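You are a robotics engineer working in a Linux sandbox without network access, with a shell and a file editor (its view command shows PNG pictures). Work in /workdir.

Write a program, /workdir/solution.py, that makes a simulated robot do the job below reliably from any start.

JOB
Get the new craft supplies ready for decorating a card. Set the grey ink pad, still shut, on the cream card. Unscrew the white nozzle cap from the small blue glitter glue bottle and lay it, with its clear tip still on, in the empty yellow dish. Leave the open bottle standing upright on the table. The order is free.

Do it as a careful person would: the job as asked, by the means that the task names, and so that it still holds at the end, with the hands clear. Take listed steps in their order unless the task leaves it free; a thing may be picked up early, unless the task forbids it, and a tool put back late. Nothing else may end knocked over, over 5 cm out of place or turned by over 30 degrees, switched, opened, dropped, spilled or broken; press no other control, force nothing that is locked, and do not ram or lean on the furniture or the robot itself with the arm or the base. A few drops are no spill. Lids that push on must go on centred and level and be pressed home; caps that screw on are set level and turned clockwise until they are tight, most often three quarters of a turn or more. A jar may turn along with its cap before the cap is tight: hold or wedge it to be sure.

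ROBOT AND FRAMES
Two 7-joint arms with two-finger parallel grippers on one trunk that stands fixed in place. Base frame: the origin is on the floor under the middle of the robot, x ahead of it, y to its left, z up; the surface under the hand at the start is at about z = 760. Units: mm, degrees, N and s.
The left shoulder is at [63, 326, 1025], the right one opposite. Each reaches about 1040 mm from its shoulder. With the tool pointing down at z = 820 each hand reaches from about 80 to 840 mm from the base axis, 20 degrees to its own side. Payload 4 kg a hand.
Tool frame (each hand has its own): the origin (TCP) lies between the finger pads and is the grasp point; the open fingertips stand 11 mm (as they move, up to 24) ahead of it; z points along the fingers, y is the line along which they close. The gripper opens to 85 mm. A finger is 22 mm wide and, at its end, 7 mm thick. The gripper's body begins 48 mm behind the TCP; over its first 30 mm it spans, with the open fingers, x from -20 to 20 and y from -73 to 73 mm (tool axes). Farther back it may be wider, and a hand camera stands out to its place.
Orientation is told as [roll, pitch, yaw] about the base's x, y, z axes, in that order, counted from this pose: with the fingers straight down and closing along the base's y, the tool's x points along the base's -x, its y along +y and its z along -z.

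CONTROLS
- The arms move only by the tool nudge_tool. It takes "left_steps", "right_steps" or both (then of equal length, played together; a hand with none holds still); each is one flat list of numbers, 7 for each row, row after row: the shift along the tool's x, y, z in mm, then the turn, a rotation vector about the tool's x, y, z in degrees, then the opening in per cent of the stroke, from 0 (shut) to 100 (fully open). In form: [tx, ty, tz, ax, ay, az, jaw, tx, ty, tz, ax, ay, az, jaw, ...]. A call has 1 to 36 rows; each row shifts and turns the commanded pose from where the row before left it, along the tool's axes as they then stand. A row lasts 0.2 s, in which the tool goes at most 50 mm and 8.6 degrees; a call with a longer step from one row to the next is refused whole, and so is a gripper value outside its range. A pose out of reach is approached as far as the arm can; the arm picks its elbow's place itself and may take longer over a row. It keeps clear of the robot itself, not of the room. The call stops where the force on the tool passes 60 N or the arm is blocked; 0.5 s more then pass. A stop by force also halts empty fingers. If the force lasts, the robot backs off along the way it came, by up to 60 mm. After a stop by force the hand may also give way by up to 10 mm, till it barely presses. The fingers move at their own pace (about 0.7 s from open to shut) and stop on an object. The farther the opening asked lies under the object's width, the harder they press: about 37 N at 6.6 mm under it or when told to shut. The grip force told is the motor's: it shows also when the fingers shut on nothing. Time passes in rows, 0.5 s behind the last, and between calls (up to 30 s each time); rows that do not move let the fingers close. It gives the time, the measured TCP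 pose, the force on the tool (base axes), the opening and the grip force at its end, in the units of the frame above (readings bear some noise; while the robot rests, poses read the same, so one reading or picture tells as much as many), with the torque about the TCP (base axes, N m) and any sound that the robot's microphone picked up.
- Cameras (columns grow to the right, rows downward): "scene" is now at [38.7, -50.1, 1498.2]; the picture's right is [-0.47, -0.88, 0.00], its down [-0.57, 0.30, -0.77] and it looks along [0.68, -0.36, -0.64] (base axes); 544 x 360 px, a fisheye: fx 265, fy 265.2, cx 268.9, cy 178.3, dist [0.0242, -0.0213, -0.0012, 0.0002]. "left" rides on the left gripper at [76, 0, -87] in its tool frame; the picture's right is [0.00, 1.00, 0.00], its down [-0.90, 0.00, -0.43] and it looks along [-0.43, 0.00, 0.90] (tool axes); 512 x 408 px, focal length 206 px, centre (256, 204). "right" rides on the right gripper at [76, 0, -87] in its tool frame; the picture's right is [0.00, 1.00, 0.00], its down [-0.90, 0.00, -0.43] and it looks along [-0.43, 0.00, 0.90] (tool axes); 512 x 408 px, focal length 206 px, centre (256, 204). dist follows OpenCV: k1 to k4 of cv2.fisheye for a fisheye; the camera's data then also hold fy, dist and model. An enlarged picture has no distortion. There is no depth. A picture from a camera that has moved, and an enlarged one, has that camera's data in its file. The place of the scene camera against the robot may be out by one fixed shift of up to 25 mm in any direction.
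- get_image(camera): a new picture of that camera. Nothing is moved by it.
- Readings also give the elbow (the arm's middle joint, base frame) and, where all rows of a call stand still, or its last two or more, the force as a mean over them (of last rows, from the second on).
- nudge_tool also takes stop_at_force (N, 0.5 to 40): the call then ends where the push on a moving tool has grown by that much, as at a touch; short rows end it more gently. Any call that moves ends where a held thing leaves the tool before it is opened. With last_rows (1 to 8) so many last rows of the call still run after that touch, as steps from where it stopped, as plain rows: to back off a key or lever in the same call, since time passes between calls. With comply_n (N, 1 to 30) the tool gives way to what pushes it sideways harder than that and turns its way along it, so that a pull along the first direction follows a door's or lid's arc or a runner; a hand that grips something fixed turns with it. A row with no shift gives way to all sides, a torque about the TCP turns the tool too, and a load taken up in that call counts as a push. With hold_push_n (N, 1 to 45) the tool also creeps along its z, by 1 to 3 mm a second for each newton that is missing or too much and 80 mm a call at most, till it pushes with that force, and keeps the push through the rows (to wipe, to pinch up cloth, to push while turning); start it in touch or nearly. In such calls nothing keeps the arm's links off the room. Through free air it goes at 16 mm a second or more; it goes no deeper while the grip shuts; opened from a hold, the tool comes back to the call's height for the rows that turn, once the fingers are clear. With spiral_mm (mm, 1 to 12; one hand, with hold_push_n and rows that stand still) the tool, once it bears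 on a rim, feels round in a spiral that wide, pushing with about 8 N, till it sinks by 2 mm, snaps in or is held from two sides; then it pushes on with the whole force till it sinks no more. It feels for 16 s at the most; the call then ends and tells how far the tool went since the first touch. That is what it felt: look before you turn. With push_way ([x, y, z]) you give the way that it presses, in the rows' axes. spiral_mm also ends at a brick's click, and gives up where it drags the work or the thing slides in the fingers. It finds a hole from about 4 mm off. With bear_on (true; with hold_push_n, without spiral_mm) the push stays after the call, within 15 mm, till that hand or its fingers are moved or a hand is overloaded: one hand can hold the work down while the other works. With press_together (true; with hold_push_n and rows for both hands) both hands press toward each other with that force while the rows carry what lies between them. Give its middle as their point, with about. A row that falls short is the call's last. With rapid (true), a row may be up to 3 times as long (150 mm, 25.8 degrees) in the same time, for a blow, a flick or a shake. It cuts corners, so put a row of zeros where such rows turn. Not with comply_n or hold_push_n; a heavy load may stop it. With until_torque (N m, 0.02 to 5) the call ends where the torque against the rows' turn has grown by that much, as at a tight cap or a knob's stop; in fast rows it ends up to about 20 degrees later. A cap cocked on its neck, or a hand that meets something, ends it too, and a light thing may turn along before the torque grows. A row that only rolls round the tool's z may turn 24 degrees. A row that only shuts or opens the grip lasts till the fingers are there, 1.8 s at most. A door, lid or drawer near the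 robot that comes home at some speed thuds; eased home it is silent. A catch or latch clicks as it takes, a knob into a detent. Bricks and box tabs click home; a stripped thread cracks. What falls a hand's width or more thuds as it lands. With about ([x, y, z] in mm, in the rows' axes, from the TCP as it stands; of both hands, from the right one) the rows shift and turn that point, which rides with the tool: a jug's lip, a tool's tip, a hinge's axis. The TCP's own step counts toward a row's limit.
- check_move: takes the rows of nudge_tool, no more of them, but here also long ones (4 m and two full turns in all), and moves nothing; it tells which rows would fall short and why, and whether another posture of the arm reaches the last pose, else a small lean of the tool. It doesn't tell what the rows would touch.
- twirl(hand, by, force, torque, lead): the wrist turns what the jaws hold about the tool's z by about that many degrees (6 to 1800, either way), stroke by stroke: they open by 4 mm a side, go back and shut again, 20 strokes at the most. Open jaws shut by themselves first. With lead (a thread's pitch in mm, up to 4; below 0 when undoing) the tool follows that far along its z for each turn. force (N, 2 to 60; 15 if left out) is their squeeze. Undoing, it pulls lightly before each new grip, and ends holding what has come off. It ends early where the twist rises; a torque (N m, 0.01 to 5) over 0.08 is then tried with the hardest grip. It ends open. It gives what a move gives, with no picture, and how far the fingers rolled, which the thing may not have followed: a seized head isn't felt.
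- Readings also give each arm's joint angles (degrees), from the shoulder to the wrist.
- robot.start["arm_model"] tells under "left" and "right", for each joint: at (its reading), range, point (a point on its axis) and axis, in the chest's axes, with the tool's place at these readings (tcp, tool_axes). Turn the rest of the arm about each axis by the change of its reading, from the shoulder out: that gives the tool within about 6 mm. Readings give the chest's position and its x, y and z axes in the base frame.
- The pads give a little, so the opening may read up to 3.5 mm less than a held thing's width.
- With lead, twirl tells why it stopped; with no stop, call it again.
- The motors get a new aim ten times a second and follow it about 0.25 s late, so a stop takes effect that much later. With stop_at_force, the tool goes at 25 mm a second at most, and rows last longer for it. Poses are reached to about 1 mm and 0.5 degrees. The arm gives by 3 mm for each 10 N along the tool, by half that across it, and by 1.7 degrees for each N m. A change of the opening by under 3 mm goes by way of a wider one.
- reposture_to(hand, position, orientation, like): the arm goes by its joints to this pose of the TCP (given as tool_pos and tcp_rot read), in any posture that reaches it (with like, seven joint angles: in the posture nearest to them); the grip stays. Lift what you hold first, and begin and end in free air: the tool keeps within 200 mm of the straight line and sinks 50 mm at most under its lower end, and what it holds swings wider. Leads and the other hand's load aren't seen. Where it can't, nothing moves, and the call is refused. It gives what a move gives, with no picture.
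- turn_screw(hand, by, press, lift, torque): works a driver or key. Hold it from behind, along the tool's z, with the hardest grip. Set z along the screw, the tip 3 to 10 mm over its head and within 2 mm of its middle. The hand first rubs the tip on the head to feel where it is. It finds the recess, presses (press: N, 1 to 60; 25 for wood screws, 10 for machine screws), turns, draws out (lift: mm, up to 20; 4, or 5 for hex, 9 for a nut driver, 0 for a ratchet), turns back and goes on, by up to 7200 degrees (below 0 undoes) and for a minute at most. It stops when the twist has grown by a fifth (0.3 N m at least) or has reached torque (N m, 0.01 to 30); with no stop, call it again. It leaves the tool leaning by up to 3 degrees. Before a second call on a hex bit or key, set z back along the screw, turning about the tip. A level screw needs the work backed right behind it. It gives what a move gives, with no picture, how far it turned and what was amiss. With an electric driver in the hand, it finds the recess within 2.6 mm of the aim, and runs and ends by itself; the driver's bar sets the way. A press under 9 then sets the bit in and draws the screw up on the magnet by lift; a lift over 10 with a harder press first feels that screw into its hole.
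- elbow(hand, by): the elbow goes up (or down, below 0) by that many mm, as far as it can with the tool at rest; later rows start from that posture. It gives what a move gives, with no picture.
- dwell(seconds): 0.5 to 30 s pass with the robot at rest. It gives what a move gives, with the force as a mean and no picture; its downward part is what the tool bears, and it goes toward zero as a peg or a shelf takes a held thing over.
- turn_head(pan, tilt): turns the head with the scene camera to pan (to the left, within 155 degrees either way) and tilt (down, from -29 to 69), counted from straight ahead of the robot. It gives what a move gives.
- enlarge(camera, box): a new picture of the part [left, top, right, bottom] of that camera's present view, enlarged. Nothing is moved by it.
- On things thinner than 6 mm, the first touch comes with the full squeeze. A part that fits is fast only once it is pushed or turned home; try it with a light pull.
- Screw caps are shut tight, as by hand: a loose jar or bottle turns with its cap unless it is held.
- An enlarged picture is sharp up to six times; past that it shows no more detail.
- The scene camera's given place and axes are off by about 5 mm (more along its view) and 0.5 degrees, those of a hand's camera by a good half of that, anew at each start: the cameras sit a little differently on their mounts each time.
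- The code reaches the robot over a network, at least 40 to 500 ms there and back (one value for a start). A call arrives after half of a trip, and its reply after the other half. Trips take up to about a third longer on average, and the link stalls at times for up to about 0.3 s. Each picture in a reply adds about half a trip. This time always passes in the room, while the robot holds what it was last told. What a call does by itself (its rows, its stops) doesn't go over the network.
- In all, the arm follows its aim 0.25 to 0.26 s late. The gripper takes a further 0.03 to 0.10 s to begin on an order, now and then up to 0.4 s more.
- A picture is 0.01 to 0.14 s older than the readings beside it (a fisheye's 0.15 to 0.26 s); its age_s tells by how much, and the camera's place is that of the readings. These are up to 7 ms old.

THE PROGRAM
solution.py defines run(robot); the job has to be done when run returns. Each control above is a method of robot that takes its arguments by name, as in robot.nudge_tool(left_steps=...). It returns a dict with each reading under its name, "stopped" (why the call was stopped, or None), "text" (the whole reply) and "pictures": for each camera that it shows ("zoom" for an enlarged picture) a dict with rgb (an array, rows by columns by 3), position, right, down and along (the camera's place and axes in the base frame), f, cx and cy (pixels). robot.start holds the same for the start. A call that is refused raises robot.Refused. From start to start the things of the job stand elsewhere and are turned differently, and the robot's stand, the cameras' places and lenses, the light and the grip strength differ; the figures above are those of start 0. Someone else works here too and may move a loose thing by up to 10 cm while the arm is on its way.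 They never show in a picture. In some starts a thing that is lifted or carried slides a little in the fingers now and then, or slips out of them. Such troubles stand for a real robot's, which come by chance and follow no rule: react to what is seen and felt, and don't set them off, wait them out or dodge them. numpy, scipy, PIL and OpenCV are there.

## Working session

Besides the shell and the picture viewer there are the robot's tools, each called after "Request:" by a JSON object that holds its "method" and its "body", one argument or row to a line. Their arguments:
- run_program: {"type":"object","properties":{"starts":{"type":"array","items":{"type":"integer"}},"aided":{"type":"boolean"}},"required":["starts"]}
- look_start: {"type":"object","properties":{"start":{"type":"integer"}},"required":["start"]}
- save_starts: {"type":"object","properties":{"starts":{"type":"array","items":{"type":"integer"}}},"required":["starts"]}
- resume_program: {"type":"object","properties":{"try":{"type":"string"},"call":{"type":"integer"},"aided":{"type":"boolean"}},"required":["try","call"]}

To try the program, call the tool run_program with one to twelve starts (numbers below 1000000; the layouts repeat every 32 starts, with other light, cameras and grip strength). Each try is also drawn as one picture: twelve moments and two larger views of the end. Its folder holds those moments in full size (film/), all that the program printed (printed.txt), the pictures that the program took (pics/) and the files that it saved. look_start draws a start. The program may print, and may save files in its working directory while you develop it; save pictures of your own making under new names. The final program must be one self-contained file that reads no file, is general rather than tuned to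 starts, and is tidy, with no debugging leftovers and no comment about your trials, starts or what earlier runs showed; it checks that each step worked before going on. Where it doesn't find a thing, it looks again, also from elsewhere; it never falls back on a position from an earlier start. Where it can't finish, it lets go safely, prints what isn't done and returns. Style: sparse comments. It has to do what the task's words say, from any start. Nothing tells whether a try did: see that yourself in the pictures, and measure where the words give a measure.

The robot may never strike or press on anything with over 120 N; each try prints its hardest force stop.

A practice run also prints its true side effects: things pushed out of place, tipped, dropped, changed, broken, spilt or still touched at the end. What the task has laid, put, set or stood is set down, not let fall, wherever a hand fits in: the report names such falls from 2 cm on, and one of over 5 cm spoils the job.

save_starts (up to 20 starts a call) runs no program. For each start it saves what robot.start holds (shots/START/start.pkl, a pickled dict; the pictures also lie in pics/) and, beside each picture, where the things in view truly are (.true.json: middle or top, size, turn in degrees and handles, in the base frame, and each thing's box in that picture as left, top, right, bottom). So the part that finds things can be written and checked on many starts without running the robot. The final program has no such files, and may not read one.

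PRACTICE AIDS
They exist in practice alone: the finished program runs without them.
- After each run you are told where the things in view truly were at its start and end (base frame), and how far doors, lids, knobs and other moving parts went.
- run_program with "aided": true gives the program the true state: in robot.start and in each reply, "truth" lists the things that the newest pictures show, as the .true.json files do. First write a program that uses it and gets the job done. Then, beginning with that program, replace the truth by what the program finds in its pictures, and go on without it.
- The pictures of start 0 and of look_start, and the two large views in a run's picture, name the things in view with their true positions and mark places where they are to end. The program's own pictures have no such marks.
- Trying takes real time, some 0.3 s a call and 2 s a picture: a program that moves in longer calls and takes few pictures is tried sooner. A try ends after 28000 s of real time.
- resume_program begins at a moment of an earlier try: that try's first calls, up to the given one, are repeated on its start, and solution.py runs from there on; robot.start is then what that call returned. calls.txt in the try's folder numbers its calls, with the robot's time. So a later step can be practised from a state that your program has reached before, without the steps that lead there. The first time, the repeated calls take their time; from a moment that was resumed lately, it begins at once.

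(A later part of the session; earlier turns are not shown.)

Request:
{"method": "run_program", "body": {
  "starts": [100,101,102,103,104,105,106,107,108,109,110,111]
}}

```text
start 100: the program ran to its end; ended at 250 s after 138 calls; force stops 0; side effects: none; picture: runs/024_start100/film.png
truly, at the start (base frame, mm): ink pad middle [680.0, -17.0, 769.0], turned -108.0 degrees; card blank middle [426.0, -17.0, 760.0], turned 35.0 degrees; glitter glue bottle middle [739.0, 2.0, 787.0], turned -32.0 degrees; sorting dish top [399.0, 190.0, 764.0], turned -94.0 degrees; ink pad lid middle [430.0, -200.0, 777.0], turned -90.0 degrees; tassel chain middle [555.0, -226.0, 764.0], turned to 0.0 degrees (shut 0.0, open 75.0); tassel chain middle [579.0, -198.0, 764.0], turned to 0.0 degrees (shut 0.0, open 75.0); tassel pack lid middle [572.0, -237.0, 769.0], turned to -0.0 degrees (shut 0.0, open 168.0); tassel chain middle [577.0, -216.0, 764.0], turned to 0.0 degrees (shut 0.0, open 75.0); ink pad middle [430.0, -200.0, 769.0], turned -90.0 degrees; tassel chain middle [574.0, -227.0, 764.0], turned to 0.0 degrees (shut 0.0, open 75.0); tassel chain middle [576.0, -236.0, 764.0], turned to 0.0 degrees (shut 0.0, open 75.0); tassel chain middle [555.0, -254.0, 764.0], turned to 0.0 degrees (shut 0.0, open 75.0); tassel chain middle [577.0, -246.0, 764.0], turned to 0.0 degrees (shut 0.0, open 75.0); tassel chain middle [573.0, -255.0, 764.0], turned to 0.0 degrees (shut 0.0, open 75.0); tassel chain middle [553.0, -272.0, 764.0], turned to 0.0 degrees (shut 0.0, open 75.0)
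truly, at the end (base frame, mm): ink pad middle [426.0, -18.0, 770.0], turned -108.0 degrees; card blank middle [426.0, -17.0, 760.0], turned 35.0 degrees; glitter glue bottle middle [698.0, 43.0, 787.0], turned -33.0 degrees; sorting dish top [399.0, 190.0, 764.0], turned -94.0 degrees; tip cap middle [399.0, 189.0, 784.0], turned -18.0 degrees; nozzle cap middle [399.0, 189.0, 775.0], turned -18.0 degrees; sorting dish middle [399.0, 190.0, 770.0], turned -94.0 degrees; ink pad lid middle [426.0, -18.0, 778.0], turned -108.0 degrees; stick pin stand middle [552.0, 162.0, 780.0], turned -90.0 degrees; rubber stamp middle [545.0, 275.0, 774.0], turned -84.0 degrees; charm stand middle [558.0, -420.0, 826.0], turned -90.0 degrees; rubber stamp middle [549.0, 323.0, 774.0], turned -98.0 degrees; bag clasp middle [614.0, -322.0, 761.0], turned -115.0 degrees; tassel chain middle [577.0, -246.0, 764.0], turned to 0.0 degrees (shut 0.0, open 75.0); tassel pack lid middle [572.0, -237.0, 769.0], turned to -0.0 degrees (shut 0.0, open 168.0); tassel pack middle [590.0, -236.0, 762.0], turned -93.0 degrees
truly, parts that move: tassel chain turns from 0 (shut) to 75 (open) degrees: 0 at the start, 0 to 0 on the way, 0 at the end; tassel chain turns from 0 (shut) to 75 (open) degrees: 0 at the start, 0 to 0 on the way, 0 at the end; tassel pack lid turns from 0 (shut) to 168 (open) degrees: -0 at the start, -0 to -0 on the way, -0 at the end; tassel chain turns from 0 (shut) to 75 (open) degrees: 0 at the start, 0 to 0 on the way, 0 at the end; tassel chain turns from 0 (shut) to 75 (open) degrees: 0 at the start, 0 to 0 on the way, 0 at the end; tassel chain turns from 0 (shut) to 75 (open) degrees: 0 at the start, 0 to 0 on the way, 0 at the end; tassel chain turns from 0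 (shut) to 75 (open) degrees: 0 at the start, 0 to 0 on the way, 0 at the end; tassel chain turns from 0 (shut) to 75 (open) degrees: 0 at the start, 0 to 0 on the way, 0 at the end
Done.

start 101: the program ran to its end; ended at 306 s after 163 calls; force stops 0; side effects: none; picture: runs/024_start101/film.png
truly, at the start (base frame, mm): ink pad middle [680.0, 33.0, 769.0], turned -108.0 degrees; card blank middle [572.0, -62.0, 760.0], turned -82.0 degrees; glitter glue bottle middle [739.0, 52.0, 787.0], turned -32.0 degrees; sorting dish top [391.0, -46.0, 764.0], turned 114.0 degrees; beaded stick pin middle [568.0, 197.0, 812.0], turned -90.0 degrees; beaded stick pin middle [568.0, 227.0, 812.0], turned -90.0 degrees; beaded stick pin middle [568.0, 257.0, 812.0], turned -90.0 degrees; ink pad lid middle [430.0, -150.0, 777.0], turned -90.0 degrees; tassel chain middle [553.0, -222.0, 764.0], turned to 0.0 degrees (shut 0.0, open 75.0); tassel chain middle [556.0, -213.0, 764.0], turned to 0.0 degrees (shut 0.0, open 75.0); tassel pack lid middle [572.0, -187.0, 769.0], turned to -0.0 degrees (shut 0.0, open 168.0); tassel chain middle [558.0, -195.0, 764.0], turned to 0.0 degrees (shut 0.0, open 75.0); tassel chain middle [557.0, -185.0, 764.0], turned to 0.0 degrees (shut 0.0, open 75.0); tassel chain middle [555.0, -176.0, 764.0], turned to 0.0 degrees (shut 0.0, open 75.0); tassel chain middle [571.0, -223.0, 764.0], turned to 0.0 degrees (shut 0.0, open 75.0); tassel chain middle [573.0, -205.0, 764.0], turned to 0.0 degrees (shut 0.0, open 75.0)
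truly, at the end (base frame, mm): card blank middle [572.0, -62.0, 760.0], turned -82.0 degrees; glitter glue bottle middle [701.0, 53.0, 787.0], turned -32.0 degrees; sorting dish top [391.0, -46.0, 764.0], turned 114.0 degrees; tip cap middle [391.0, -46.0, 784.0], turned -95.0 degrees; ink pad lid middle [430.0, -150.0, 777.0], turned -90.0 degrees; nozzle cap middle [391.0, -46.0, 775.0], turned -95.0 degrees; sorting dish middle [391.0, -46.0, 770.0], turned 114.0 degrees; tassel chain middle [557.0, -156.0, 764.0], turned to 0.0 degrees (shut 0.0, open 75.0); tassel chain middle [561.0, -147.0, 764.0], turned to 0.0 degrees (shut 0.0, open 75.0); tassel chain middle [559.0, -165.0, 764.0], turned to 0.0 degrees (shut 0.0, open 75.0); ink pad lid middle [573.0, -63.0, 778.0], turned -106.0 degrees; tassel chain middle [576.0, -157.0, 764.0], turned to 0.0 degrees (shut 0.0, open 75.0); tassel chain middle [579.0, -148.0, 764.0], turned to 0.0 degrees (shut 0.0, open 75.0); tassel pack lid middle [572.0, -187.0, 769.0], turned to -0.0 degrees (shut 0.0, open 168.0); charm stand middle [558.0, -370.0, 826.0], turned -90.0 degrees; tassel pack middle [590.0, -186.0, 762.0], turned -93.0 degrees
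truly, parts that move: tassel chain turns from 0 (shut) to 75 (open) degrees: 0 at the start, 0 to 0 on the way, 0 at the end; tassel chain turns from 0 (shut) to 75 (open) degrees: 0 at the start, 0 to 0 on the way, 0 at the end; tassel pack lid turns from 0 (shut) to 168 (open) degrees: -0 at the start, -0 to -0 on the way, -0 at the end; tassel chain turns from 0 (shut) to 75 (open) degrees: 0 at the start, 0 to 0 on the way, 0 at the end; tassel chain turns from 0 (shut) to 75 (open) degrees: 0 at the start, 0 to 0 on the way, 0 at the end; tassel chain turns from 0 (shut) to 75 (open) degrees: 0 at the start, 0 to 0 on the way, 0 at the end; tassel chain turns from 0 (shut) to 75 (open) degrees: 0 at the start, 0 to 0 on the way, 0 at the end; tassel chain turns from 0 (shut) to 75 (open) degrees: 0 at the start, 0 to 0 on the way, 0 at the end
Setback: the left hand did not get there: stopped in row 8 (left hand): the held thing left the tool; the commanded pose is now the measured one.
Done.

start 102: the program ran to its end; ended at 259 s after 129 calls; force stops 0; side effects: none; picture: runs/024_start102/film.png
truly, at the start (base frame, mm): ink pad middle [680.0, -17.0, 769.0], turned -108.0 degrees; card blank middle [550.0, -102.0, 760.0], turned -110.0 degrees; glitter glue bottle middle [739.0, 2.0, 787.0], turned -32.0 degrees; sorting dish top [412.0, -2.0, 764.0], turned -174.0 degrees; ink pad lid middle [430.0, -200.0, 777.0], turned -90.0 degrees; ink pad middle [430.0, -200.0, 769.0], turned -90.0 degrees; tassel pack lid middle [572.0, -237.0, 769.0], turned to -0.0 degrees (shut 0.0, open 168.0); bag clasp middle [549.0, -315.0, 761.0], turned -78.0 degrees; beaded stick pin middle [568.0, 207.0, 812.0], turned -90.0 degrees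; tassel pack middle [590.0, -236.0, 762.0], turned -93.0 degrees; beaded stick pin middle [568.0, 177.0, 812.0], turned -90.0 degrees; beaded stick pin middle [568.0, 147.0, 812.0], turned -90.0 degrees; charm stand middle [558.0, -420.0, 826.0], turned -90.0 degrees; bag clasp middle [614.0, -322.0, 761.0], turned -115.0 degrees; rubber stamp middle [545.0, 275.0, 774.0], turned -84.0 degrees; stick pin stand middle [552.0, 162.0, 780.0], turned -90.0 degrees
truly, at the end (base frame, mm): card blank middle [550.0, -102.0, 760.0], turned -110.0 degrees; glitter glue bottle middle [701.0, 41.0, 787.0], turned -32.0 degrees; sorting dish top [412.0, -2.0, 764.0], turned -174.0 degrees; tip cap middle [412.0, -2.0, 784.0], turned -95.0 degrees; nozzle cap middle [412.0, -2.0, 775.0], turned -95.0 degrees; sorting dish middle [412.0, -2.0, 770.0], turned -174.0 degrees; ink pad lid middle [430.0, -200.0, 777.0], turned -90.0 degrees; ink pad middle [430.0, -200.0, 769.0], turned -90.0 degrees; charm stand middle [558.0, -420.0, 826.0], turned -90.0 degrees; tassel pack lid middle [572.0, -237.0, 769.0], turned to -0.0 degrees (shut 0.0, open 168.0); tassel pack middle [590.0, -236.0, 762.0], turned -93.0 degrees; stick pin stand middle [552.0, 162.0, 780.0], turned -90.0 degrees; resin bottle cap middle [565.0, -610.0, 833.0], turned -90.0 degrees; stick pin blank middle [631.0, 115.0, 763.0], turned -81.0 degrees; UV resin bottle middle [565.0, -610.0, 801.0], turned -90.0 degrees; plastic shopping bag middle [899.0, -373.0, 769.0]
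truly, parts that move: tassel pack lid turns from 0 (shut) to 168 (open) degrees: -0 at the start, -0 to -0 on the way, -0 at the end; clasp swivel turns from 0 (shut) to 360 (open) degrees: 0 at the start, 0 to 0 on the way, 0 at the end; clasp gate turns from 0 (shut) to 32 (open) degrees: -0 at the start, -0 to -0 on the way, -0 at the end; tassel chain turns from 0 (shut) to 75 (open) degrees: 0 at the start, 0 to 0 on the way, 0 at the end; tassel chain turns from 0 (shut) to 75 (open) degrees: 0 at the start, 0 to 0 on the way, 0 at the end; tassel chain turns from 0 (shut) to 75 (open) degrees: 0 at the start, 0 to 0 on the way, 0 at the end; tassel chain turns from 0 (shut) to 75 (open) degrees: 0 at the start, 0 to 0 on the way, 0 at the end; tassel chain turns from 0 (shut) to 75 (open) degrees: 0 at the start, 0 to 0 on the way, 0 at the end
Done.

start 103: the program ran to its end; ended at 654 s after 293 calls; force stops 0; side effects: glitter glue/cap tipped; picture: runs/024_start103/film.png
truly, at the start (base frame, mm): ink pad middle [630.0, -17.0, 769.0], turned -108.0 degrees; card blank middle [360.0, -112.0, 760.0], turned 53.0 degrees; glitter glue bottle middle [689.0, 2.0, 787.0], turned -32.0 degrees; sorting dish top [314.0, -55.0, 765.0], turned 99.0 degrees; tassel pack lid middle [522.0, -237.0, 769.0], turned to -0.0 degrees (shut 0.0, open 168.0); tassel chain middle [524.0, -227.0, 764.0], turned to 0.0 degrees (shut 0.0, open 75.0); tassel chain middle [526.0, -236.0, 764.0], turned to 0.0 degrees (shut 0.0, open 75.0); tassel chain middle [527.0, -246.0, 764.0], turned to 0.0 degrees (shut 0.0, open 75.0); tassel chain middle [527.0, -216.0, 764.0], turned to 0.0 degrees (shut 0.0, open 75.0); tassel chain middle [507.0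, -235.0, 764.0], turned to 0.0 degrees (shut 0.0, open 75.0); tassel chain middle [505.0, -226.0, 764.0], turned to 0.0 degrees (shut 0.0, open 75.0); tassel chain middle [508.0, -245.0, 764.0], turned to 0.0 degrees (shut 0.0, open 75.0); tassel chain middle [523.0, -255.0, 764.0], turned to 0.0 degrees (shut 0.0, open 75.0); tassel chain middle [509.0, -215.0, 764.0], turned to 0.0 degrees (shut 0.0, open 75.0); tassel chain middle [526.0, -207.0, 764.0], turned to 0.0 degrees (shut 0.0, open 75.0); tassel chain middle [505.0, -254.0, 764.0], turned to 0.0 degrees (shut 0.0, open 75.0)
truly, at the end (base frame, mm): ink pad middle [363.0, -136.0, 770.0], turned -108.0 degrees; card blank middle [360.0, -112.0, 760.0], turned 53.0 degrees; glitter glue bottle middle [669.0, 2.0, 787.0], turned -31.0 degrees; sorting dish top [314.0, -55.0, 765.0], turned 99.0 degrees; nozzle cap middle [479.0, 84.0, 769.0], turned -141.0 degrees; beaded stick pin middle [525.0, 145.0, 812.0], turned -89.0 degrees; pin clutch middle [544.0, 107.0, 763.0], turned -80.0 degrees; pin clutch middle [543.0, 129.0, 763.0], turned -86.0 degrees; stick pin stand middle [509.0, 161.0, 780.0], turned -89.0 degrees; pin clutch middle [543.0, 146.0, 763.0], turned -90.0 degrees; sorting dish middle [314.0, -55.0, 771.0], turned 99.0 degrees; ink pad lid middle [363.0, -136.0, 778.0], turned -108.0 degrees; stick pin blank middle [584.0, 115.0, 763.0], turned -80.0 degrees; stick pin blank middle [584.0, 131.0, 763.0], turned -86.0 degrees; stick pin blank middle [585.0, 146.0, 763.0], turned -90.0 degrees; flower charm middle [587.0, 202.0, 766.0], turned -61.0 degrees
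truly, parts that move: tassel pack lid turns from 0 (shut) to 168 (open) degrees: -0 at the start, -0 to -0 on the way, -0 at the end; tassel chain turns from 0 (shut) to 75 (open) degrees: 0 at the start, 0 to 0 on the way, 0 at the end; tassel chain turns from 0 (shut) to 75 (open) degrees: 0 at the start, 0 to 0 on the way, 0 at the end; tassel chain turns from 0 (shut) to 75 (open) degrees: 0 at the start, 0 to 0 on the way, 0 at the end; tassel chain turns from 0 (shut) to 75 (open) degrees: 0 at the start, 0 to 0 on the way, 0 at the end; tassel chain turns from 0 (shut) to 75 (open) degrees: 0 at the start, 0 to 0 on the way, 0 at the end; tassel chain turns from 0 (shut) to 75 (open) degrees: 0 at the start, 0 to 0 on the way, 0 at the end; tassel chain turns from 0 (shut) to 75 (open) degrees: 0 at the start, 0 to 0 on the way, 0 at the end
Setback: the left hand did not get there: stopped in row 30 (left hand): the held thing left the tool; the commanded pose is now the measured one.
Setback: the left hand did not get there: stopped in row 6 (left hand): the force on the tool changed by as much as was asked; the commanded pose now lies on the row's line, as far along as the tool got.
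Setback: the left hand did not get there: stopped in row 6 (left hand): the force on the tool changed by as much as was asked; the commanded pose now lies on the row's line, as far along as the tool got.
Setback: the left hand did not get there: stopped in row 9 (left hand): the force on the tool changed by as much as was asked; the commanded pose now lies on the row's line, as far along as the tool got.
Setback: the left hand did not get there: stopped in row 9 (left hand): the force on the tool changed by as much as was asked; the commanded pose now lies on the row's line, as far along as the tool got.
Setback: the left hand did not get there: stopped in row 6 (left hand): the force on the tool changed by as much as was asked; the commanded pose now lies on the row's line, as far along as the tool got.
Setback: the left hand did not get there: stopped in row 9 (left hand): the force on the tool changed by as much as was asked; the commanded pose now lies on the row's line, as far along as the tool got.
Not done: the cap has tipped over.

start 104: the program ran to its end; ended at 248 s after 131 calls; force stops 0; side effects: none; picture: runs/024_start104/film.png
truly, at the start (base frame, mm): ink pad middle [730.0, 33.0, 769.0], turned -108.0 degrees; card blank middle [482.0, -9.0, 760.0], turned -126.0 degrees; glitter glue bottle middle [789.0, 52.0, 787.0], turned -32.0 degrees; sorting dish top [464.0, 97.0, 764.0], turned 47.0 degrees; ink pad lid middle [480.0, -150.0, 777.0], turned -90.0 degrees; ink pad middle [480.0, -150.0, 769.0], turned -90.0 degrees; tassel pack lid middle [622.0, -187.0, 769.0], turned to -0.0 degrees (shut 0.0, open 168.0); bag clasp middle [599.0, -265.0, 761.0], turned -78.0 degrees; tassel pack middle [640.0, -186.0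, 762.0], turned -93.0 degrees; charm stand middle [608.0, -370.0, 826.0], turned -90.0 degrees; bag clasp middle [664.0, -272.0, 761.0], turned -115.0 degrees; beaded stick pin middle [618.0, 197.0, 812.0], turned -90.0 degrees; beaded stick pin middle [618.0, 227.0, 812.0], turned -90.0 degrees; beaded stick pin middle [618.0, 257.0, 812.0], turned -90.0 degrees; sorting dish middle [464.0, 97.0, 771.0], turned 47.0 degrees; stick pin stand middle [602.0, 212.0, 780.0], turned -90.0 degrees
truly, at the end (base frame, mm): ink pad middle [487.0, -14.0, 770.0], turned -108.0 degrees; card blank middle [482.0, -9.0, 760.0], turned -126.0 degrees; glitter glue bottle middle [711.0, 71.0, 787.0], turned -33.0 degrees; sorting dish top [464.0, 97.0, 764.0], turned 47.0 degrees; tip cap middle [465.0, 97.0, 784.0], turned -88.0 degrees; ink pad lid middle [487.0, -14.0, 778.0], turned -108.0 degrees; nozzle cap middle [465.0, 97.0, 776.0], turned -88.0 degrees; sorting dish middle [464.0, 97.0, 771.0], turned 47.0 degrees; ink pad lid middle [480.0, -150.0, 777.0], turned -90.0 degrees; ink pad middle [480.0, -150.0, 769.0], turned -90.0 degrees; charm stand middle [608.0, -370.0, 826.0], turned -90.0 degrees; stick pin stand middle [602.0, 212.0, 780.0], turned -90.0 degrees; bag clasp middle [664.0, -272.0, 761.0], turned -115.0 degrees; bag clasp middle [599.0, -265.0, 761.0], turned -78.0 degrees; tassel chain middle [621.0, -223.0, 764.0], turned to 0.0 degrees (shut 0.0, open 75.0); tassel chain middle [603.0, -222.0, 764.0], turned to 0.0 degrees (shut 0.0, open 75.0)
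truly, parts that move: tassel pack lid turns from 0 (shut) to 168 (open) degrees: -0 at the start, -0 to -0 on the way, -0 at the end; clasp gate turns from 0 (shut) to 32 (open) degrees: -0 at the start, -0 to -0 on the way, -0 at the end; clasp swivel turns from 0 (shut) to 360 (open) degrees: 0 at the start, 0 to 0 on the way, 0 at the end; tassel chain turns from 0 (shut) to 75 (open) degrees: 0 at the start, 0 to 0 on the way, 0 at the end; tassel chain turns from 0 (shut) to 75 (open) degrees: 0 at the start, 0 to 0 on the way, 0 at the end; tassel chain turns from 0 (shut) to 75 (open) degrees: 0 at the start, 0 to 0 on the way, 0 at the end; tassel chain turns from 0 (shut) to 75 (open) degrees: 0 at the start, 0 to 0 on the way, 0 at the end; tassel chain turns from 0 (shut) to 75 (open) degrees: 0 at the start, 0 to 0 on the way, 0 at the end
Done.

start 105: the program ran to its end; ended at 279 s after 132 calls; force stops 0; side effects: none; picture: runs/024_start105/film.png
truly, at the start (base frame, mm): ink pad middle [680.0, 33.0, 769.0], turned -108.0 degrees; card blank middle [523.0, 31.0, 760.0], turned 82.0 degrees; glitter glue bottle middle [739.0, 52.0, 787.0], turned -32.0 degrees; sorting dish top [350.0, 70.0, 764.0], turned -16.0 degrees; beaded stick pin middle [568.0, 197.0, 812.0], turned -90.0 degrees; beaded stick pin middle [568.0, 227.0, 812.0], turned -90.0 degrees; beaded stick pin middle [568.0, 257.0, 812.0], turned -90.0 degrees; ink pad lid middle [430.0, -150.0, 777.0], turned -90.0 degrees; ink pad middle [430.0, -150.0, 769.0], turned -90.0 degrees; stick pin stand middle [552.0, 212.0, 780.0], turned -90.0 degrees; tassel pack lid middle [572.0, -187.0, 769.0], turned to -0.0 degrees (shut 0.0, open 168.0);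 sorting dish middle [350.0, 70.0, 770.0], turned -16.0 degrees; rubber stamp middle [545.0, 325.0, 774.0], turned -84.0 degrees; tassel pack middle [590.0, -186.0, 762.0], turned -93.0 degrees; bag clasp middle [549.0, -265.0, 761.0], turned -78.0 degrees; rubber stamp middle [549.0, 373.0, 774.0], turned -98.0 degrees
truly, at the end (base frame, mm): card blank middle [523.0, 31.0, 760.0], turned 82.0 degrees; glitter glue bottle middle [699.0, 52.0, 787.0], turned -32.0 degrees; sorting dish top [350.0, 70.0, 764.0], turned -16.0 degrees; tip cap middle [350.0, 70.0, 784.0], turned -117.0 degrees; nozzle cap middle [350.0, 70.0, 775.0], turned -117.0 degrees; sorting dish middle [350.0, 70.0, 770.0], turned -16.0 degrees; ink pad lid middle [430.0, -150.0, 777.0], turned -90.0 degrees; ink pad middle [430.0, -150.0, 769.0], turned -90.0 degrees; charm stand middle [558.0, -370.0, 826.0], turned -90.0 degrees; bag clasp middle [614.0, -272.0, 761.0], turned -115.0 degrees; clasp swivel middle [588.0, -259.0, 761.0], turned to 0.0 degrees (shut 0.0, open 360.0); resin bottle cap middle [565.0, -560.0, 833.0], turned -90.0 degrees; tassel pack lid middle [572.0, -187.0, 769.0], turned to -0.0 degrees (shut 0.0, open 168.0); tassel pack middle [590.0, -186.0, 762.0], turned -93.0 degrees; stick pin stand middle [552.0, 212.0, 780.0], turned -90.0 degrees; UV resin bottle middle [565.0, -560.0, 801.0], turned -90.0 degrees
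truly, parts that move: tassel pack lid turns from 0 (shut) to 168 (open) degrees: -0 at the start, -0 to -0 on the way, -0 at the end; clasp gate turns from 0 (shut) to 32 (open) degrees: -0 at the start, -0 to -0 on the way, -0 at the end; tassel chain turns from 0 (shut) to 75 (open) degrees: 0 at the start, 0 to 0 on the way, 0 at the end; tassel chain turns from 0 (shut) to 75 (open) degrees: 0 at the start, 0 to 0 on the way, 0 at the end; clasp swivel turns from 0 (shut) to 360 (open) degrees: 0 at the start, 0 to 0 on the way, 0 at the end; tassel chain turns from 0 (shut) to 75 (open) degrees: 0 at the start, 0 to 0 on the way, 0 at the end; tassel chain turns from 0 (shut) to 75 (open) degrees: 0 at the start, 0 to 0 on the way, 0 at the end; tassel chain turns from 0 (shut) to 75 (open) degrees: 0 at the start, 0 to 0 on the way, 0 at the end
Done.

start 106: the program ran to its end; ended at 276 s after 150 calls; force stops 0; side effects: none; picture: runs/024_start106/film.png
truly, at the start (base frame, mm): ink pad middle [630.0, 33.0, 769.0], turned -108.0 degrees; card blank middle [508.0, 12.0, 760.0], turned -92.0 degrees; glitter glue bottle middle [689.0, 52.0, 787.0], turned -32.0 degrees; sorting dish top [299.0, 181.0, 764.0], turned 24.0 degrees; beaded stick pin middle [518.0, 257.0, 812.0], turned -90.0 degrees; beaded stick pin middle [517.0, 227.0, 812.0], turned -90.0 degrees; beaded stick pin middle [518.0, 197.0, 812.0], turned -90.0 degrees; rubber stamp middle [495.0, 325.0, 774.0], turned -84.0 degrees; stick pin stand middle [502.0, 212.0, 780.0], turned -90.0 degrees; rubber stamp middle [499.0, 373.0, 774.0], turned -98.0 degrees; ink pad lid middle [380.0, -150.0, 777.0], turned -90.0 degrees; flower charm middle [587.0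, 252.0, 766.0], turned -61.0 degrees; leaf charm middle [594.0, 282.0, 765.0], turned -151.0 degrees; charm dish middle [605.0, 262.0, 770.0], turned -90.0 degrees; ink pad middle [380.0, -150.0, 769.0], turned -90.0 degrees; rubber stamp middle [495.0, 421.0, 774.0], turned -87.0 degrees
truly, at the end (base frame, mm): card blank middle [508.0, 12.0, 760.0], turned -92.0 degrees; glitter glue bottle middle [689.0, 53.0, 787.0], turned -32.0 degrees; sorting dish top [299.0, 181.0, 764.0], turned 24.0 degrees; tip cap middle [298.0, 181.0, 784.0], turned -92.0 degrees; nozzle cap middle [298.0, 181.0, 775.0], turned -92.0 degrees; sorting dish middle [299.0, 181.0, 770.0], turned 24.0 degrees; ink pad lid middle [510.0, 11.0, 778.0], turned -113.0 degrees; charm stand middle [508.0, -370.0, 826.0], turned -90.0 degrees; ink pad lid middle [380.0, -150.0, 777.0], turned -90.0 degrees; rubber stamp middle [495.0, 325.0, 774.0], turned -84.0 degrees; tassel pack middle [540.0, -186.0, 762.0], turned -93.0 degrees; tassel pack lid middle [522.0, -187.0, 769.0], turned to -0.0 degrees (shut 0.0, open 168.0); chain tassel middle [539.0, -178.0, 764.0], turned -93.0 degrees; plastic shopping bag middle [849.0, -323.0, 769.0]; chain tassel middle [542.0, -167.0, 764.0], turned -93.0 degrees; tassel chain middle [527.0, -166.0, 764.0], turned to 0.0 degrees (shut 0.0, open 75.0)
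truly, parts that move: tassel chain turns from 0 (shut) to 75 (open) degrees: 0 at the start, 0 to 0 on the way, 0 at the end; tassel pack lid turns from 0 (shut) to 168 (open) degrees: -0 at the start, -0 to -0 on the way, -0 at the end; tassel chain turns from 0 (shut) to 75 (open) degrees: 0 at the start, 0 to 0 on the way, 0 at the end; tassel chain turns from 0 (shut) to 75 (open) degrees: 0 at the start, 0 to 0 on the way, 0 at the end; tassel chain turns from 0 (shut) to 75 (open) degrees: 0 at the start, 0 to 0 on the way, 0 at the end; tassel chain turns from 0 (shut) to 75 (open) degrees: 0 at the start, 0 to 0 on the way, 0 at the end; tassel chain turns from 0 (shut) to 75 (open) degrees: 0 at the start, 0 to 0 on the way, 0 at the end; tassel chain turns from 0 (shut) to 75 (open) degrees: 0 at the start, 0 to 0 on the way, 0 at the end
Setback: the left hand did not get there: stopped in row 14 (left hand): the held thing left the tool; the commanded pose is now the measured one.
Done.

start 107: the program ran to its end; ended at 242 s after 125 calls; force stops 0; side effects: none; picture: runs/024_start107/film.png
truly, at the start (base frame, mm): ink pad middle [630.0, 83.0, 769.0], turned -108.0 degrees; card blank middle [374.0, 98.0, 760.0], turned -125.0 degrees; glitter glue bottle middle [689.0, 102.0, 787.0], turned -32.0 degrees; sorting dish top [269.0, 101.0, 764.0], turned 23.0 degrees; beaded stick pin middle [518.0, 277.0, 812.0], turned -90.0 degrees; beaded stick pin middle [518.0, 307.0, 812.0], turned -90.0 degrees; beaded stick pin middle [518.0, 247.0, 812.0], turned -90.0 degrees; stick pin stand middle [502.0, 262.0, 780.0], turned -90.0 degrees; rubber stamp middle [495.0, 375.0, 774.0], turned -84.0 degrees; ink pad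 lid middle [380.0, -100.0, 777.0], turned -90.0 degrees; rubber stamp middle [499.0, 423.0, 774.0], turned -98.0 degrees; flower charm middle [587.0, 302.0, 766.0], turned -61.0 degrees; ink pad middle [380.0, -100.0, 769.0], turned -90.0 degrees; tassel pack lid middle [522.0, -137.0, 769.0], turned to -0.0 degrees (shut 0.0, open 168.0); tassel chain middle [505.0, -126.0, 764.0], turned to 0.0 degrees (shut 0.0, open 75.0); leaf charm middle [594.0, 332.0, 765.0], turned -151.0 degrees
truly, at the end (base frame, mm): ink pad middle [376.0, 96.0, 770.0], turned -107.0 degrees; card blank middle [374.0, 98.0, 760.0], turned -125.0 degrees; glitter glue bottle middle [688.0, 103.0, 787.0], turned -30.0 degrees; sorting dish top [269.0, 101.0, 764.0], turned 23.0 degrees; tip cap middle [271.0, 102.0, 784.0], turned -109.0 degrees; nozzle cap middle [271.0, 102.0, 776.0], turned -109.0 degrees; sorting dish middle [269.0, 101.0, 771.0], turned 23.0 degrees; ink pad lid middle [376.0, 96.0, 778.0], turned -107.0 degrees; ink pad lid middle [380.0, -100.0, 777.0], turned -90.0 degrees; ink pad middle [380.0, -100.0, 769.0], turned -90.0 degrees; charm stand middle [508.0, -320.0, 826.0], turned -90.0 degrees; resin bottle cap middle [515.0, -510.0, 833.0], turned -90.0 degrees; bag clasp middle [564.0, -222.0, 761.0], turned -115.0 degrees; UV resin bottle middle [515.0, -510.0, 801.0], turned -90.0 degrees; bezel pendant middle [492.0, -426.0, 762.0], turned -105.0 degrees; bezel pendant middle [502.0, -461.0, 762.0], turned -65.0 degrees
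truly, parts that move: tassel pack lid turns from 0 (shut) to 168 (open) degrees: -0 at the start, -0 to -0 on the way, -0 at the end; tassel chain turns from 0 (shut) to 75 (open) degrees: 0 at the start, 0 to 0 on the way, 0 at the end; tassel chain turns from 0 (shut) to 75 (open) degrees: 0 at the start, 0 to 0 on the way, 0 at the end; tassel chain turns from 0 (shut) to 75 (open) degrees: 0 at the start, 0 to 0 on the way, 0 at the end; tassel chain turns from 0 (shut) to 75 (open) degrees: 0 at the start, 0 to 0 on the way, 0 at the end; tassel chain turns from 0 (shut) to 75 (open) degrees: 0 at the start, 0 to 0 on the way, 0 at the end; tassel chain turns from 0 (shut) to 75 (open) degrees: 0 at the start, 0 to 0 on the way, 0 at the end; tassel chain turns from 0 (shut) to 75 (open) degrees: 0 at the start, 0 to 0 on the way, 0 at the end
Done.

start 108: the program ran to its end; ended at 271 s after 121 calls; force stops 0; side effects: none; picture: runs/024_start108/film.png
truly, at the start (base frame, mm): ink pad middle [630.0, 83.0, 769.0], turned -108.0 degrees; card blank middle [482.0, 24.0, 760.0], turned 162.0 degrees; glitter glue bottle middle [689.0, 102.0, 787.0], turned -32.0 degrees; sorting dish top [306.0, 78.0, 764.0], turned 172.0 degrees; beaded stick pin middle [517.0, 277.0, 812.0], turned -90.0 degrees; beaded stick pin middle [518.0, 307.0, 812.0], turned -90.0 degrees; beaded stick pin middle [518.0, 247.0, 812.0], turned -90.0 degrees; stick pin stand middle [502.0, 262.0, 780.0], turned -90.0 degrees; rubber stamp middle [495.0, 375.0, 774.0], turned -84.0 degrees; flower charm middle [587.0, 302.0, 766.0], turned -61.0 degrees; rubber stamp middle [499.0, 423.0, 774.0], turned -98.0 degrees; leaf charm middle [594.0,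 332.0, 765.0], turned -151.0 degrees; charm dish middle [605.0, 312.0, 770.0], turned -90.0 degrees; heart charm middle [615.0, 294.0, 765.0], turned 29.0 degrees; stick pin blank middle [581.0, 232.0, 763.0], turned -87.0 degrees; stick pin blank middle [585.0, 246.0, 763.0], turned -90.0 degrees
truly, at the end (base frame, mm): card blank middle [482.0, 24.0, 760.0], turned 162.0 degrees; glitter glue bottle middle [689.0, 103.0, 787.0], turned -32.0 degrees; sorting dish top [306.0, 78.0, 764.0], turned 172.0 degrees; tip cap middle [307.0, 78.0, 784.0], turned -95.0 degrees; nozzle cap middle [307.0, 78.0, 775.0], turned -95.0 degrees; sorting dish middle [306.0, 78.0, 770.0], turned 172.0 degrees; ink pad lid middle [380.0, -100.0, 777.0], turned -90.0 degrees; ink pad middle [380.0, -100.0, 769.0], turned -90.0 degrees; charm stand middle [508.0, -320.0, 826.0], turned -90.0 degrees; resin bottle cap middle [515.0, -510.0, 833.0], turned -90.0 degrees; tassel pack lid middle [522.0, -137.0, 769.0], turned to -0.0 degrees (shut 0.0, open 168.0); UV resin bottle middle [515.0, -510.0, 801.0], turned -90.0 degrees; tassel chain middle [527.0, -145.0, 764.0], turned to 0.0 degrees (shut 0.0, open 75.0); tassel chain middle [523.0, -154.0, 764.0], turned to 0.0 degrees (shut 0.0, open 75.0); tassel chain middle [525.0, -164.0, 764.0], turned to 0.0 degrees (shut 0.0, open 75.0); chain tassel middle [542.0, -146.0, 764.0], turned -93.0 degrees
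truly, parts that move: tassel chain turns from 0 (shut) to 75 (open) degrees: 0 at the start, 0 to 0 on the way, 0 at the end; tassel chain turns from 0 (shut) to 75 (open) degrees: 0 at the start, 0 to 0 on the way, 0 at the end; tassel chain turns from 0 (shut) to 75 (open) degrees: 0 at the start, 0 to 0 on the way, 0 at the end; tassel chain turns from 0 (shut) to 75 (open) degrees: 0 at the start, 0 to 0 on the way, 0 at the end; tassel pack lid turns from 0 (shut) to 168 (open) degrees: -0 at the start, -0 to -0 on the way, -0 at the end; tassel chain turns from 0 (shut) to 75 (open) degrees: 0 at the start, 0 to 0 on the way, 0 at the end; tassel chain turns from 0 (shut) to 75 (open) degrees: 0 at the start, 0 to 0 on the way, 0 at the end; tassel chain turns from 0 (shut) to 75 (open) degrees: 0 at the start, 0 to 0 on the way, 0 at the end
Done.

start 109: the program ran to its end; ended at 349 s after 168 calls; force stops 0; side effects: none; picture: runs/024_start109/film.png
truly, at the start (base frame, mm): ink pad middle [730.0, 83.0, 769.0], turned -108.0 degrees; card blank middle [569.0, 36.0, 760.0], turned -27.0 degrees; glitter glue bottle middle [789.0, 102.0, 787.0], turned -32.0 degrees; sorting dish top [426.0, 58.0, 764.0], turned 18.0 degrees; beaded stick pin middle [618.0, 247.0, 812.0], turned -90.0 degrees; beaded stick pin middle [618.0, 277.0, 812.0], turned -90.0 degrees; beaded stick pin middle [618.0, 307.0, 812.0], turned -90.0 degrees; ink pad lid middle [480.0, -100.0, 777.0], turned -90.0 degrees; stick pin stand middle [602.0, 262.0, 780.0], turned -90.0 degrees; ink pad middle [480.0, -100.0, 769.0], turned -90.0 degrees; tassel chain middle [603.0, -172.0, 764.0], turned to 0.0 degrees (shut 0.0, open 75.0); tassel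 chain middle [605.0, -154.0, 764.0], turned to 0.0 degrees (shut 0.0, open 75.0); tassel chain middle [606.0, -163.0, 764.0], turned to 0.0 degrees (shut 0.0, open 75.0); tassel chain middle [608.0, -145.0, 764.0], turned to 0.0 degrees (shut 0.0, open 75.0); tassel chain middle [607.0, -135.0, 764.0], turned to 0.0 degrees (shut 0.0, open 75.0); bag clasp middle [599.0, -215.0, 761.0], turned -78.0 degrees
truly, at the end (base frame, mm): ink pad middle [568.0, 35.0, 770.0], turned -111.0 degrees; card blank middle [569.0, 36.0, 760.0], turned -27.0 degrees; glitter glue bottle middle [727.0, 123.0, 787.0], turned -27.0 degrees; sorting dish top [426.0, 58.0, 764.0], turned 18.0 degrees; tip cap middle [427.0, 58.0, 784.0], turned -28.0 degrees; nozzle cap middle [427.0, 58.0, 775.0], turned -28.0 degrees; sorting dish middle [426.0, 58.0, 770.0], turned 18.0 degrees; ink pad lid middle [480.0, -100.0, 777.0], turned -90.0 degrees; ink pad middle [480.0, -100.0, 769.0], turned -90.0 degrees; ink pad lid middle [568.0, 35.0, 778.0], turned -111.0 degrees; charm stand middle [608.0, -320.0, 826.0], turned -90.0 degrees; resin bottle cap middle [615.0, -510.0, 833.0], turned -90.0 degrees; UV resin bottle middle [615.0, -510.0, 801.0], turned -90.0 degrees; tassel pack middle [640.0, -136.0, 762.0], turned -93.0 degrees; bag clasp middle [664.0, -222.0, 761.0], turned -115.0 degrees; bag clasp middle [599.0, -215.0, 761.0], turned -78.0 degrees
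truly, parts that move: tassel chain turns from 0 (shut) to 75 (open) degrees: 0 at the start, 0 to 0 on the way, 0 at the end; tassel chain turns from 0 (shut) to 75 (open) degrees: 0 at the start, 0 to 0 on the way, 0 at the end; tassel chain turns from 0 (shut) to 75 (open) degrees: 0 at the start, 0 to 0 on the way, 0 at the end; tassel chain turns from 0 (shut) to 75 (open) degrees: 0 at the start, 0 to 0 on the way, 0 at the end; tassel chain turns from 0 (shut) to 75 (open) degrees: 0 at the start, 0 to 0 on the way, 0 at the end; tassel pack lid turns from 0 (shut) to 168 (open) degrees: -0 at the start, -0 to -0 on the way, -0 at the end; tassel chain turns from 0 (shut) to 75 (open) degrees: 0 at the start, 0 to 0 on the way, 0 at the end; clasp gate turns from 0 (shut) to 32 (open) degrees: -0 at the start, -0 to -0 on the way, -0 at the end
Setback: the left hand did not get there: stopped in row 10 (left hand): the held thing left the tool; the commanded pose is now the measured one.
Done.

start 110: the program ran to its end; ended at 259 s after 138 calls; force stops 0; side effects: none; picture: runs/024_start110/film.png
truly, at the start (base frame, mm): ink pad middle [630.0, -17.0, 769.0], turned -108.0 degrees; card blank middle [509.0, -94.0, 760.0], turned 12.0 degrees; glitter glue bottle middle [689.0, 2.0, 787.0], turned -32.0 degrees; sorting dish top [334.0, 179.0, 764.0], turned 161.0 degrees; beaded stick pin middle [518.0, 207.0, 812.0], turned -90.0 degrees; beaded stick pin middle [517.0, 177.0, 812.0], turned -90.0 degrees; beaded stick pin middle [518.0, 147.0, 812.0], turned -90.0 degrees; rubber stamp middle [495.0, 275.0, 774.0], turned -84.0 degrees; stick pin stand middle [502.0, 162.0, 780.0], turned -90.0 degrees; rubber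 stamp middle [499.0, 323.0, 774.0], turned -98.0 degrees; flower charm middle [587.0, 202.0, 766.0], turned -61.0 degrees; leaf charm middle [594.0, 232.0, 765.0], turned -151.0 degrees; charm dish middle [605.0, 212.0, 770.0], turned -90.0 degrees; heart charm middle [615.0, 194.0, 765.0], turned 29.0 degrees; star charm middle [623.0, 222.0, 765.0], turned 119.0 degrees; rubber stamp middle [495.0, 371.0, 774.0], turned -87.0 degrees
truly, at the end (base frame, mm): card blank middle [509.0, -94.0, 760.0], turned 12.0 degrees; glitter glue bottle middle [674.0, 4.0, 787.0], turned -32.0 degrees; sorting dish top [334.0, 179.0, 764.0], turned 161.0 degrees; tip cap middle [336.0, 181.0, 784.0], turned 3.0 degrees; nozzle cap middle [336.0, 181.0, 775.0], turned 3.0 degrees; sorting dish middle [334.0, 179.0, 770.0], turned 161.0 degrees; stick pin stand middle [502.0, 162.0, 780.0], turned -90.0 degrees; rubber stamp middle [495.0, 275.0, 774.0], turned -84.0 degrees; charm stand middle [508.0, -420.0, 826.0], turned -90.0 degrees; rubber stamp middle [499.0, 323.0, 774.0], turned -98.0 degrees; tassel pack middle [540.0, -236.0, 762.0], turned -93.0 degrees; ink pad lid middle [511.0, -93.0, 778.0], turned -108.0 degrees; rubber stamp middle [495.0, 371.0, 774.0], turned -87.0 degrees; charm dish middle [605.0, 212.0, 770.0], turned -90.0 degrees; plastic shopping bag middle [849.0, -373.0, 769.0]; resin bottle cap middle [515.0, -610.0, 833.0], turned -90.0 degrees
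truly, parts that move: tassel pack lid turns from 0 (shut) to 168 (open) degrees: -0 at the start, -0 to -0 on the way, -0 at the end; tassel chain turns from 0 (shut) to 75 (open) degrees: 0 at the start, 0 to 0 on the way, 0 at the end; tassel chain turns from 0 (shut) to 75 (open) degrees: 0 at the start, 0 to 0 on the way, 0 at the end; clasp swivel turns from 0 (shut) to 360 (open) degrees: 0 at the start, 0 to 0 on the way, 0 at the end; tassel chain turns from 0 (shut) to 75 (open) degrees: 0 at the start, 0 to 0 on the way, 0 at the end; tassel chain turns from 0 (shut) to 75 (open) degrees: 0 at the start, 0 to 0 on the way, 0 at the end; tassel chain turns from 0 (shut) to 75 (open) degrees: 0 at the start, 0 to 0 on the way, 0 at the end; tassel chain turns from 0 (shut) to 75 (open) degrees: 0 at the start, 0 to 0 on the way, 0 at the end
Done.

start 111: the program ran to its end; ended at 259 s after 124 calls; force stops 0; side effects: none; picture: runs/024_start111/film.png
truly, at the start (base frame, mm): ink pad middle [630.0, 83.0, 769.0], turned -108.0 degrees; card blank middle [500.0, -1.0, 760.0], turned -171.0 degrees; glitter glue bottle middle [689.0, 102.0, 787.0], turned -32.0 degrees; sorting dish top [402.0, 201.0, 764.0], turned 173.0 degrees; beaded stick pin middle [518.0, 307.0, 812.0], turned -90.0 degrees; beaded stick pin middle [518.0, 277.0, 812.0], turned -90.0 degrees; beaded stick pin middle [518.0, 247.0, 812.0], turned -90.0 degrees; rubber stamp middle [495.0, 375.0, 774.0], turned -84.0 degrees; tassel pack lid middle [522.0, -137.0, 769.0], turned to -0.0 degrees (shut 0.0, open 168.0); tassel chain middle [523.0, -155.0, 764.0], turned to 0.0 degrees (shut 0.0, open 75.0); tassel chain middle [525.0, -164.0, 764.0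], turned to 0.0 degrees (shut 0.0, open 75.0); tassel chain middle [506.0, -163.0, 764.0], turned to 0.0 degrees (shut 0.0, open 75.0); tassel chain middle [521.0, -173.0, 764.0], turned to 0.0 degrees (shut 0.0, open 75.0); tassel chain middle [527.0, -146.0, 764.0], turned to 0.0 degrees (shut 0.0, open 75.0); tassel chain middle [505.0, -154.0, 764.0], turned to 0.0 degrees (shut 0.0, open 75.0); rubber stamp middle [499.0, 423.0, 774.0], turned -98.0 degrees
truly, at the end (base frame, mm): ink pad middle [501.0, -2.0, 770.0], turned -108.0 degrees; card blank middle [500.0, -1.0, 760.0], turned -171.0 degrees; glitter glue bottle middle [689.0, 103.0, 787.0], turned -32.0 degrees; sorting dish top [402.0, 201.0, 764.0], turned 173.0 degrees; tip cap middle [401.0, 200.0, 784.0], turned -95.0 degrees; nozzle cap middle [401.0, 200.0, 775.0], turned -95.0 degrees; sorting dish middle [402.0, 201.0, 770.0], turned 173.0 degrees; beaded stick pin middle [518.0, 247.0, 812.0], turned -90.0 degrees; stick pin stand middle [502.0, 262.0, 780.0], turned -90.0 degrees; ink pad lid middle [501.0, -2.0, 778.0], turned -108.0 degrees; pin clutch middle [539.0, 229.0, 763.0], turned -87.0 degrees; ink pad lid middle [380.0, -100.0, 777.0], turned -90.0 degrees; ink pad middle [380.0, -100.0, 769.0], turned -90.0 degrees; rubber stamp middle [495.0, 375.0, 774.0], turned -84.0 degrees; charm stand middle [508.0, -320.0, 826.0], turned -90.0 degrees; resin bottle cap middle [515.0, -510.0, 833.0], turned -90.0 degrees
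truly, parts that move: tassel pack lid turns from 0 (shut) to 168 (open) degrees: -0 at the start, -0 to -0 on the way, -0 at the end; tassel chain turns from 0 (shut) to 75 (open) degrees: 0 at the start, 0 to 0 on the way, 0 at the end; tassel chain turns from 0 (shut) to 75 (open) degrees: 0 at the start, 0 to 0 on the way, 0 at the end; tassel chain turns from 0 (shut) to 75 (open) degrees: 0 at the start, 0 to 0 on the way, 0 at the end; tassel chain turns from 0 (shut) to 75 (open) degrees: 0 at the start, 0 to 0 on the way, 0 at the end; tassel chain turns from 0 (shut) to 75 (open) degrees: 0 at the start, 0 to 0 on the way, 0 at the end; tassel chain turns from 0 (shut) to 75 (open) degrees: 0 at the start, 0 to 0 on the way, 0 at the end; tassel chain turns from 0 (shut) to 75 (open) degrees: 0 at the start, 0 to 0 on the way, 0 at the end
Done.
```

```bash
cd /workdir && cp solution.py tmp/final_v1.py && ls runs/024_start102/film runs/024_start102/pics | tail -22 | tr '\n' ' '; cat > tmp/ends.py <<'EOF'
import sys,glob,cv2,numpy as np
ims=[]
for d in sys.argv[1:]:
    f=sorted(glob.glob(d+'/pics/*_left.png'))
    im=cv2.imread(f[-2]);cv2.putText(im,d.split('start')[1],(10,395),0,1,(0,255,0),2);ims.append(im[:,:])
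while len(ims)%3: ims.append(0*ims[0])
cv2.imwrite('/workdir/tmp/a.png',np.vstack([np.hstack(ims[i:i+3]) for i in range(0,len(ims),3)]))
EOF
python -c "
import cv2;print(cv2.imread('runs/024_start102/film.png').shape)"
```

```text
086_left.json 086_left.png 130_left.json 130_left.png 132_left.json 132_left.png 140_left.json 140_left.png 142_left.json 142_left.png 145_left.json 145_left.png 147_left.json 147_left.png 149_left.json 149_left.png 152_left.json 152_left.png 154_left.json 154_left.png 156_left.json 156_left.png (1000, 1280, 3)
```

View /workdir/runs/024_start103/film.png

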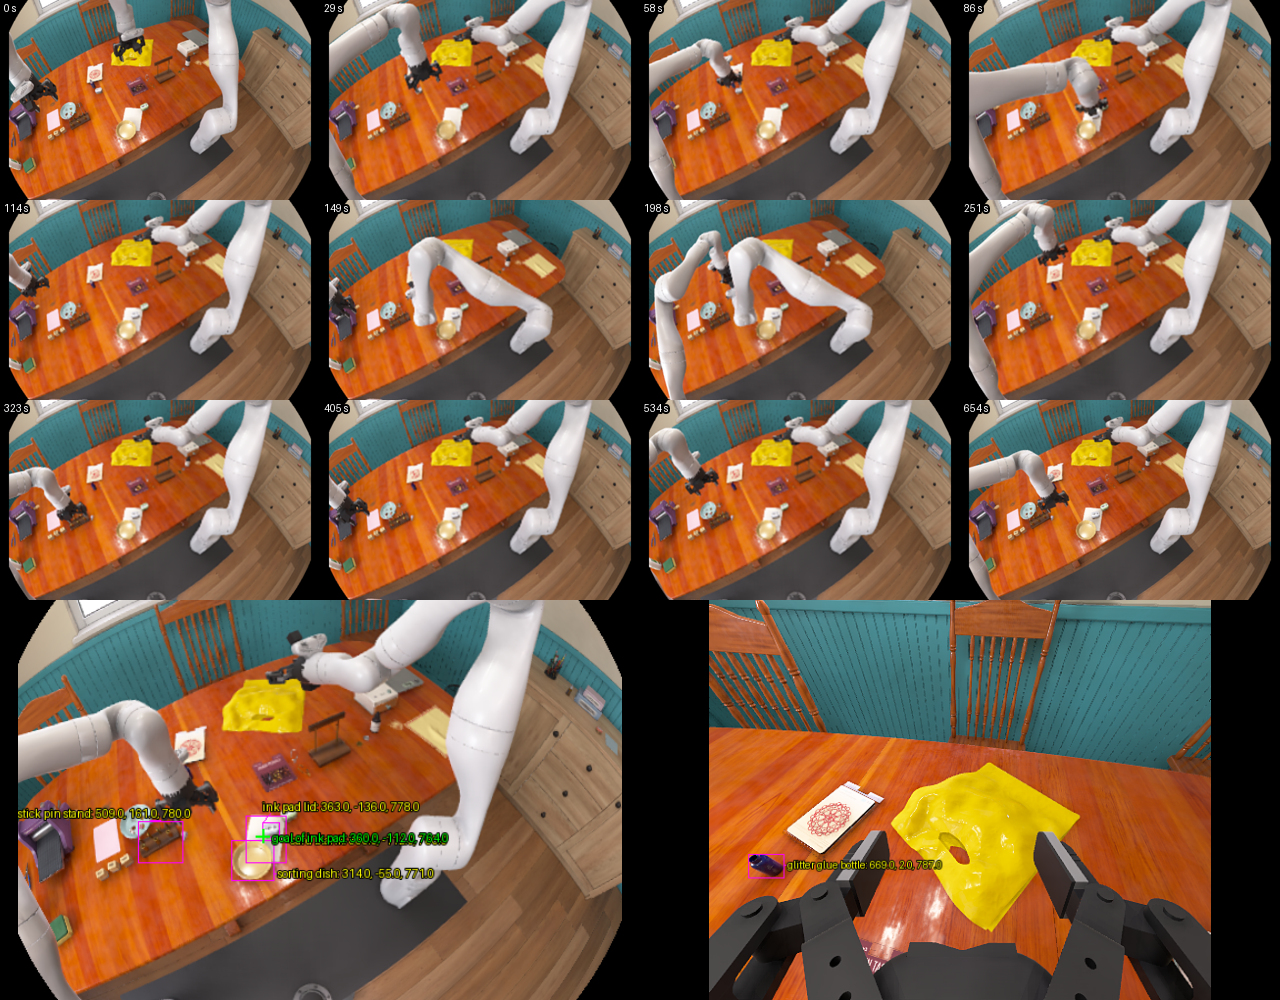

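```bash
cd /workdir && cat > tmp/ends.py <<'EOF'
import sys,glob,cv2,json,numpy as np
ims=[]
for d in sys.argv[1:]:
    f=sorted(glob.glob(d+'/pics/*_left.png'))
    f=[x for x in f if json.load(open(x[:-3]+'json'))['position'][2]>1080]
    im=cv2.imread(f[-2])[:300,56:456].copy();cv2.putText(im,d.split('start')[1],(10,290),0,1,(0,255,0),2);ims.append(im)
while len(ims)%4: ims.append(0*ims[0])
cv2.imwrite('/workdir/tmp/a.png',np.vstack([np.hstack(ims[i:i+4]) for i in range(0,len(ims),4)]))
EOF
python tmp/ends.py runs/024_start*; python - <<'EOF'
import glob,cv2,numpy as np,json
f=sorted(glob.glob('/workdir/runs/024_start103/pics/*_left.png'))
sel=[x for x in f if json.load(open(x[:-3]+'json'))['position'][2]<1000 and int(x.split('/')[-1][:3])>150]
for x in sel[:12]: print(x[-12:],json.load(open(x[:-3]+'json'))['position'],json.load(open(x[:-3]+'json'))['along'])
ims=[cv2.imread(x) for x in sel[:4]+sel[-2:]]
cv2.imwrite('/workdir/tmp/b.png',np.vstack([np.hstack(ims[i:i+3]) for i in (0,3)]))
EOF
sed -n 118,152p runs/024_start103/calls.txt | cut -c1-150
```

```text
151_left.png [536.1, 125.8, 947.2] [-0.4175, 0.0725, -0.9058]
153_left.png [454.5, 66.5, 948.4] [-0.4243, 0.0763, -0.9023]
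155_left.png [536.1, 6.3, 946.7] [-0.4249, 0.071, -0.9024]
158_left.png [508.9, 54.6, 966.8] [-0.1822, 0.1455, -0.9725]
179_left.png [536.8, 125.3, 950.2] [-0.4219, 0.0744, -0.9036]
181_left.png [457.2, 65.7, 944.7] [-0.4248, 0.0773, -0.902]
183_left.png [533.7, 7.0, 950.0] [-0.4189, 0.0719, -0.9052]
186_left.png [486.2, 79.3, 968.6] [-0.0463, 0.038, -0.9982]
206_left.png [535.7, 126.4, 947.2] [-0.4201, 0.0761, -0.9043]
209_left.png [455.1, 65.1, 947.3] [-0.4202, 0.0757, -0.9043]
211_left.png [538.3, 8.3, 948.5] [-0.4218, 0.0739, -0.9036]
214_left.png [508.7, 58.6, 964.8] [-0.184, 0.1466, -0.9719]
118 262.2 s get_image
119 267.8 s nudge_tool
120 268.3 s get_image
121 271.6 s nudge_tool
122 272.1 s get_image
123 275.2 s nudge_tool
124 275.6 s get_image
125 278.2 s nudge_tool
126 281.4 s nudge_tool
127 281.8 s get_image
128 283.5 s nudge_tool
129 285.6 s nudge_tool
130 287.4 s nudge_tool
131 288.9 s nudge_tool
132 290.5 s nudge_tool
133 293.2 s nudge_tool
134 295.0 s nudge_tool
135 295.5 s get_image
136 300.8 s nudge_tool
137 301.3 s get_image
138 305.9 s nudge_tool
139 306.2 s get_image
140 311.0 s nudge_tool
141 311.5 s get_image
142 316.0 s nudge_tool
143 316.4 s get_image
144 322.7 s nudge_tool
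145 323.1 s get_image
146 326.1 s nudge_tool
147 326.6 s get_image
148 329.8 s nudge_tool
149 330.2 s get_image
150 332.6 s nudge_tool
151 336.4 s nudge_tool
152 337.0 s get_image
```

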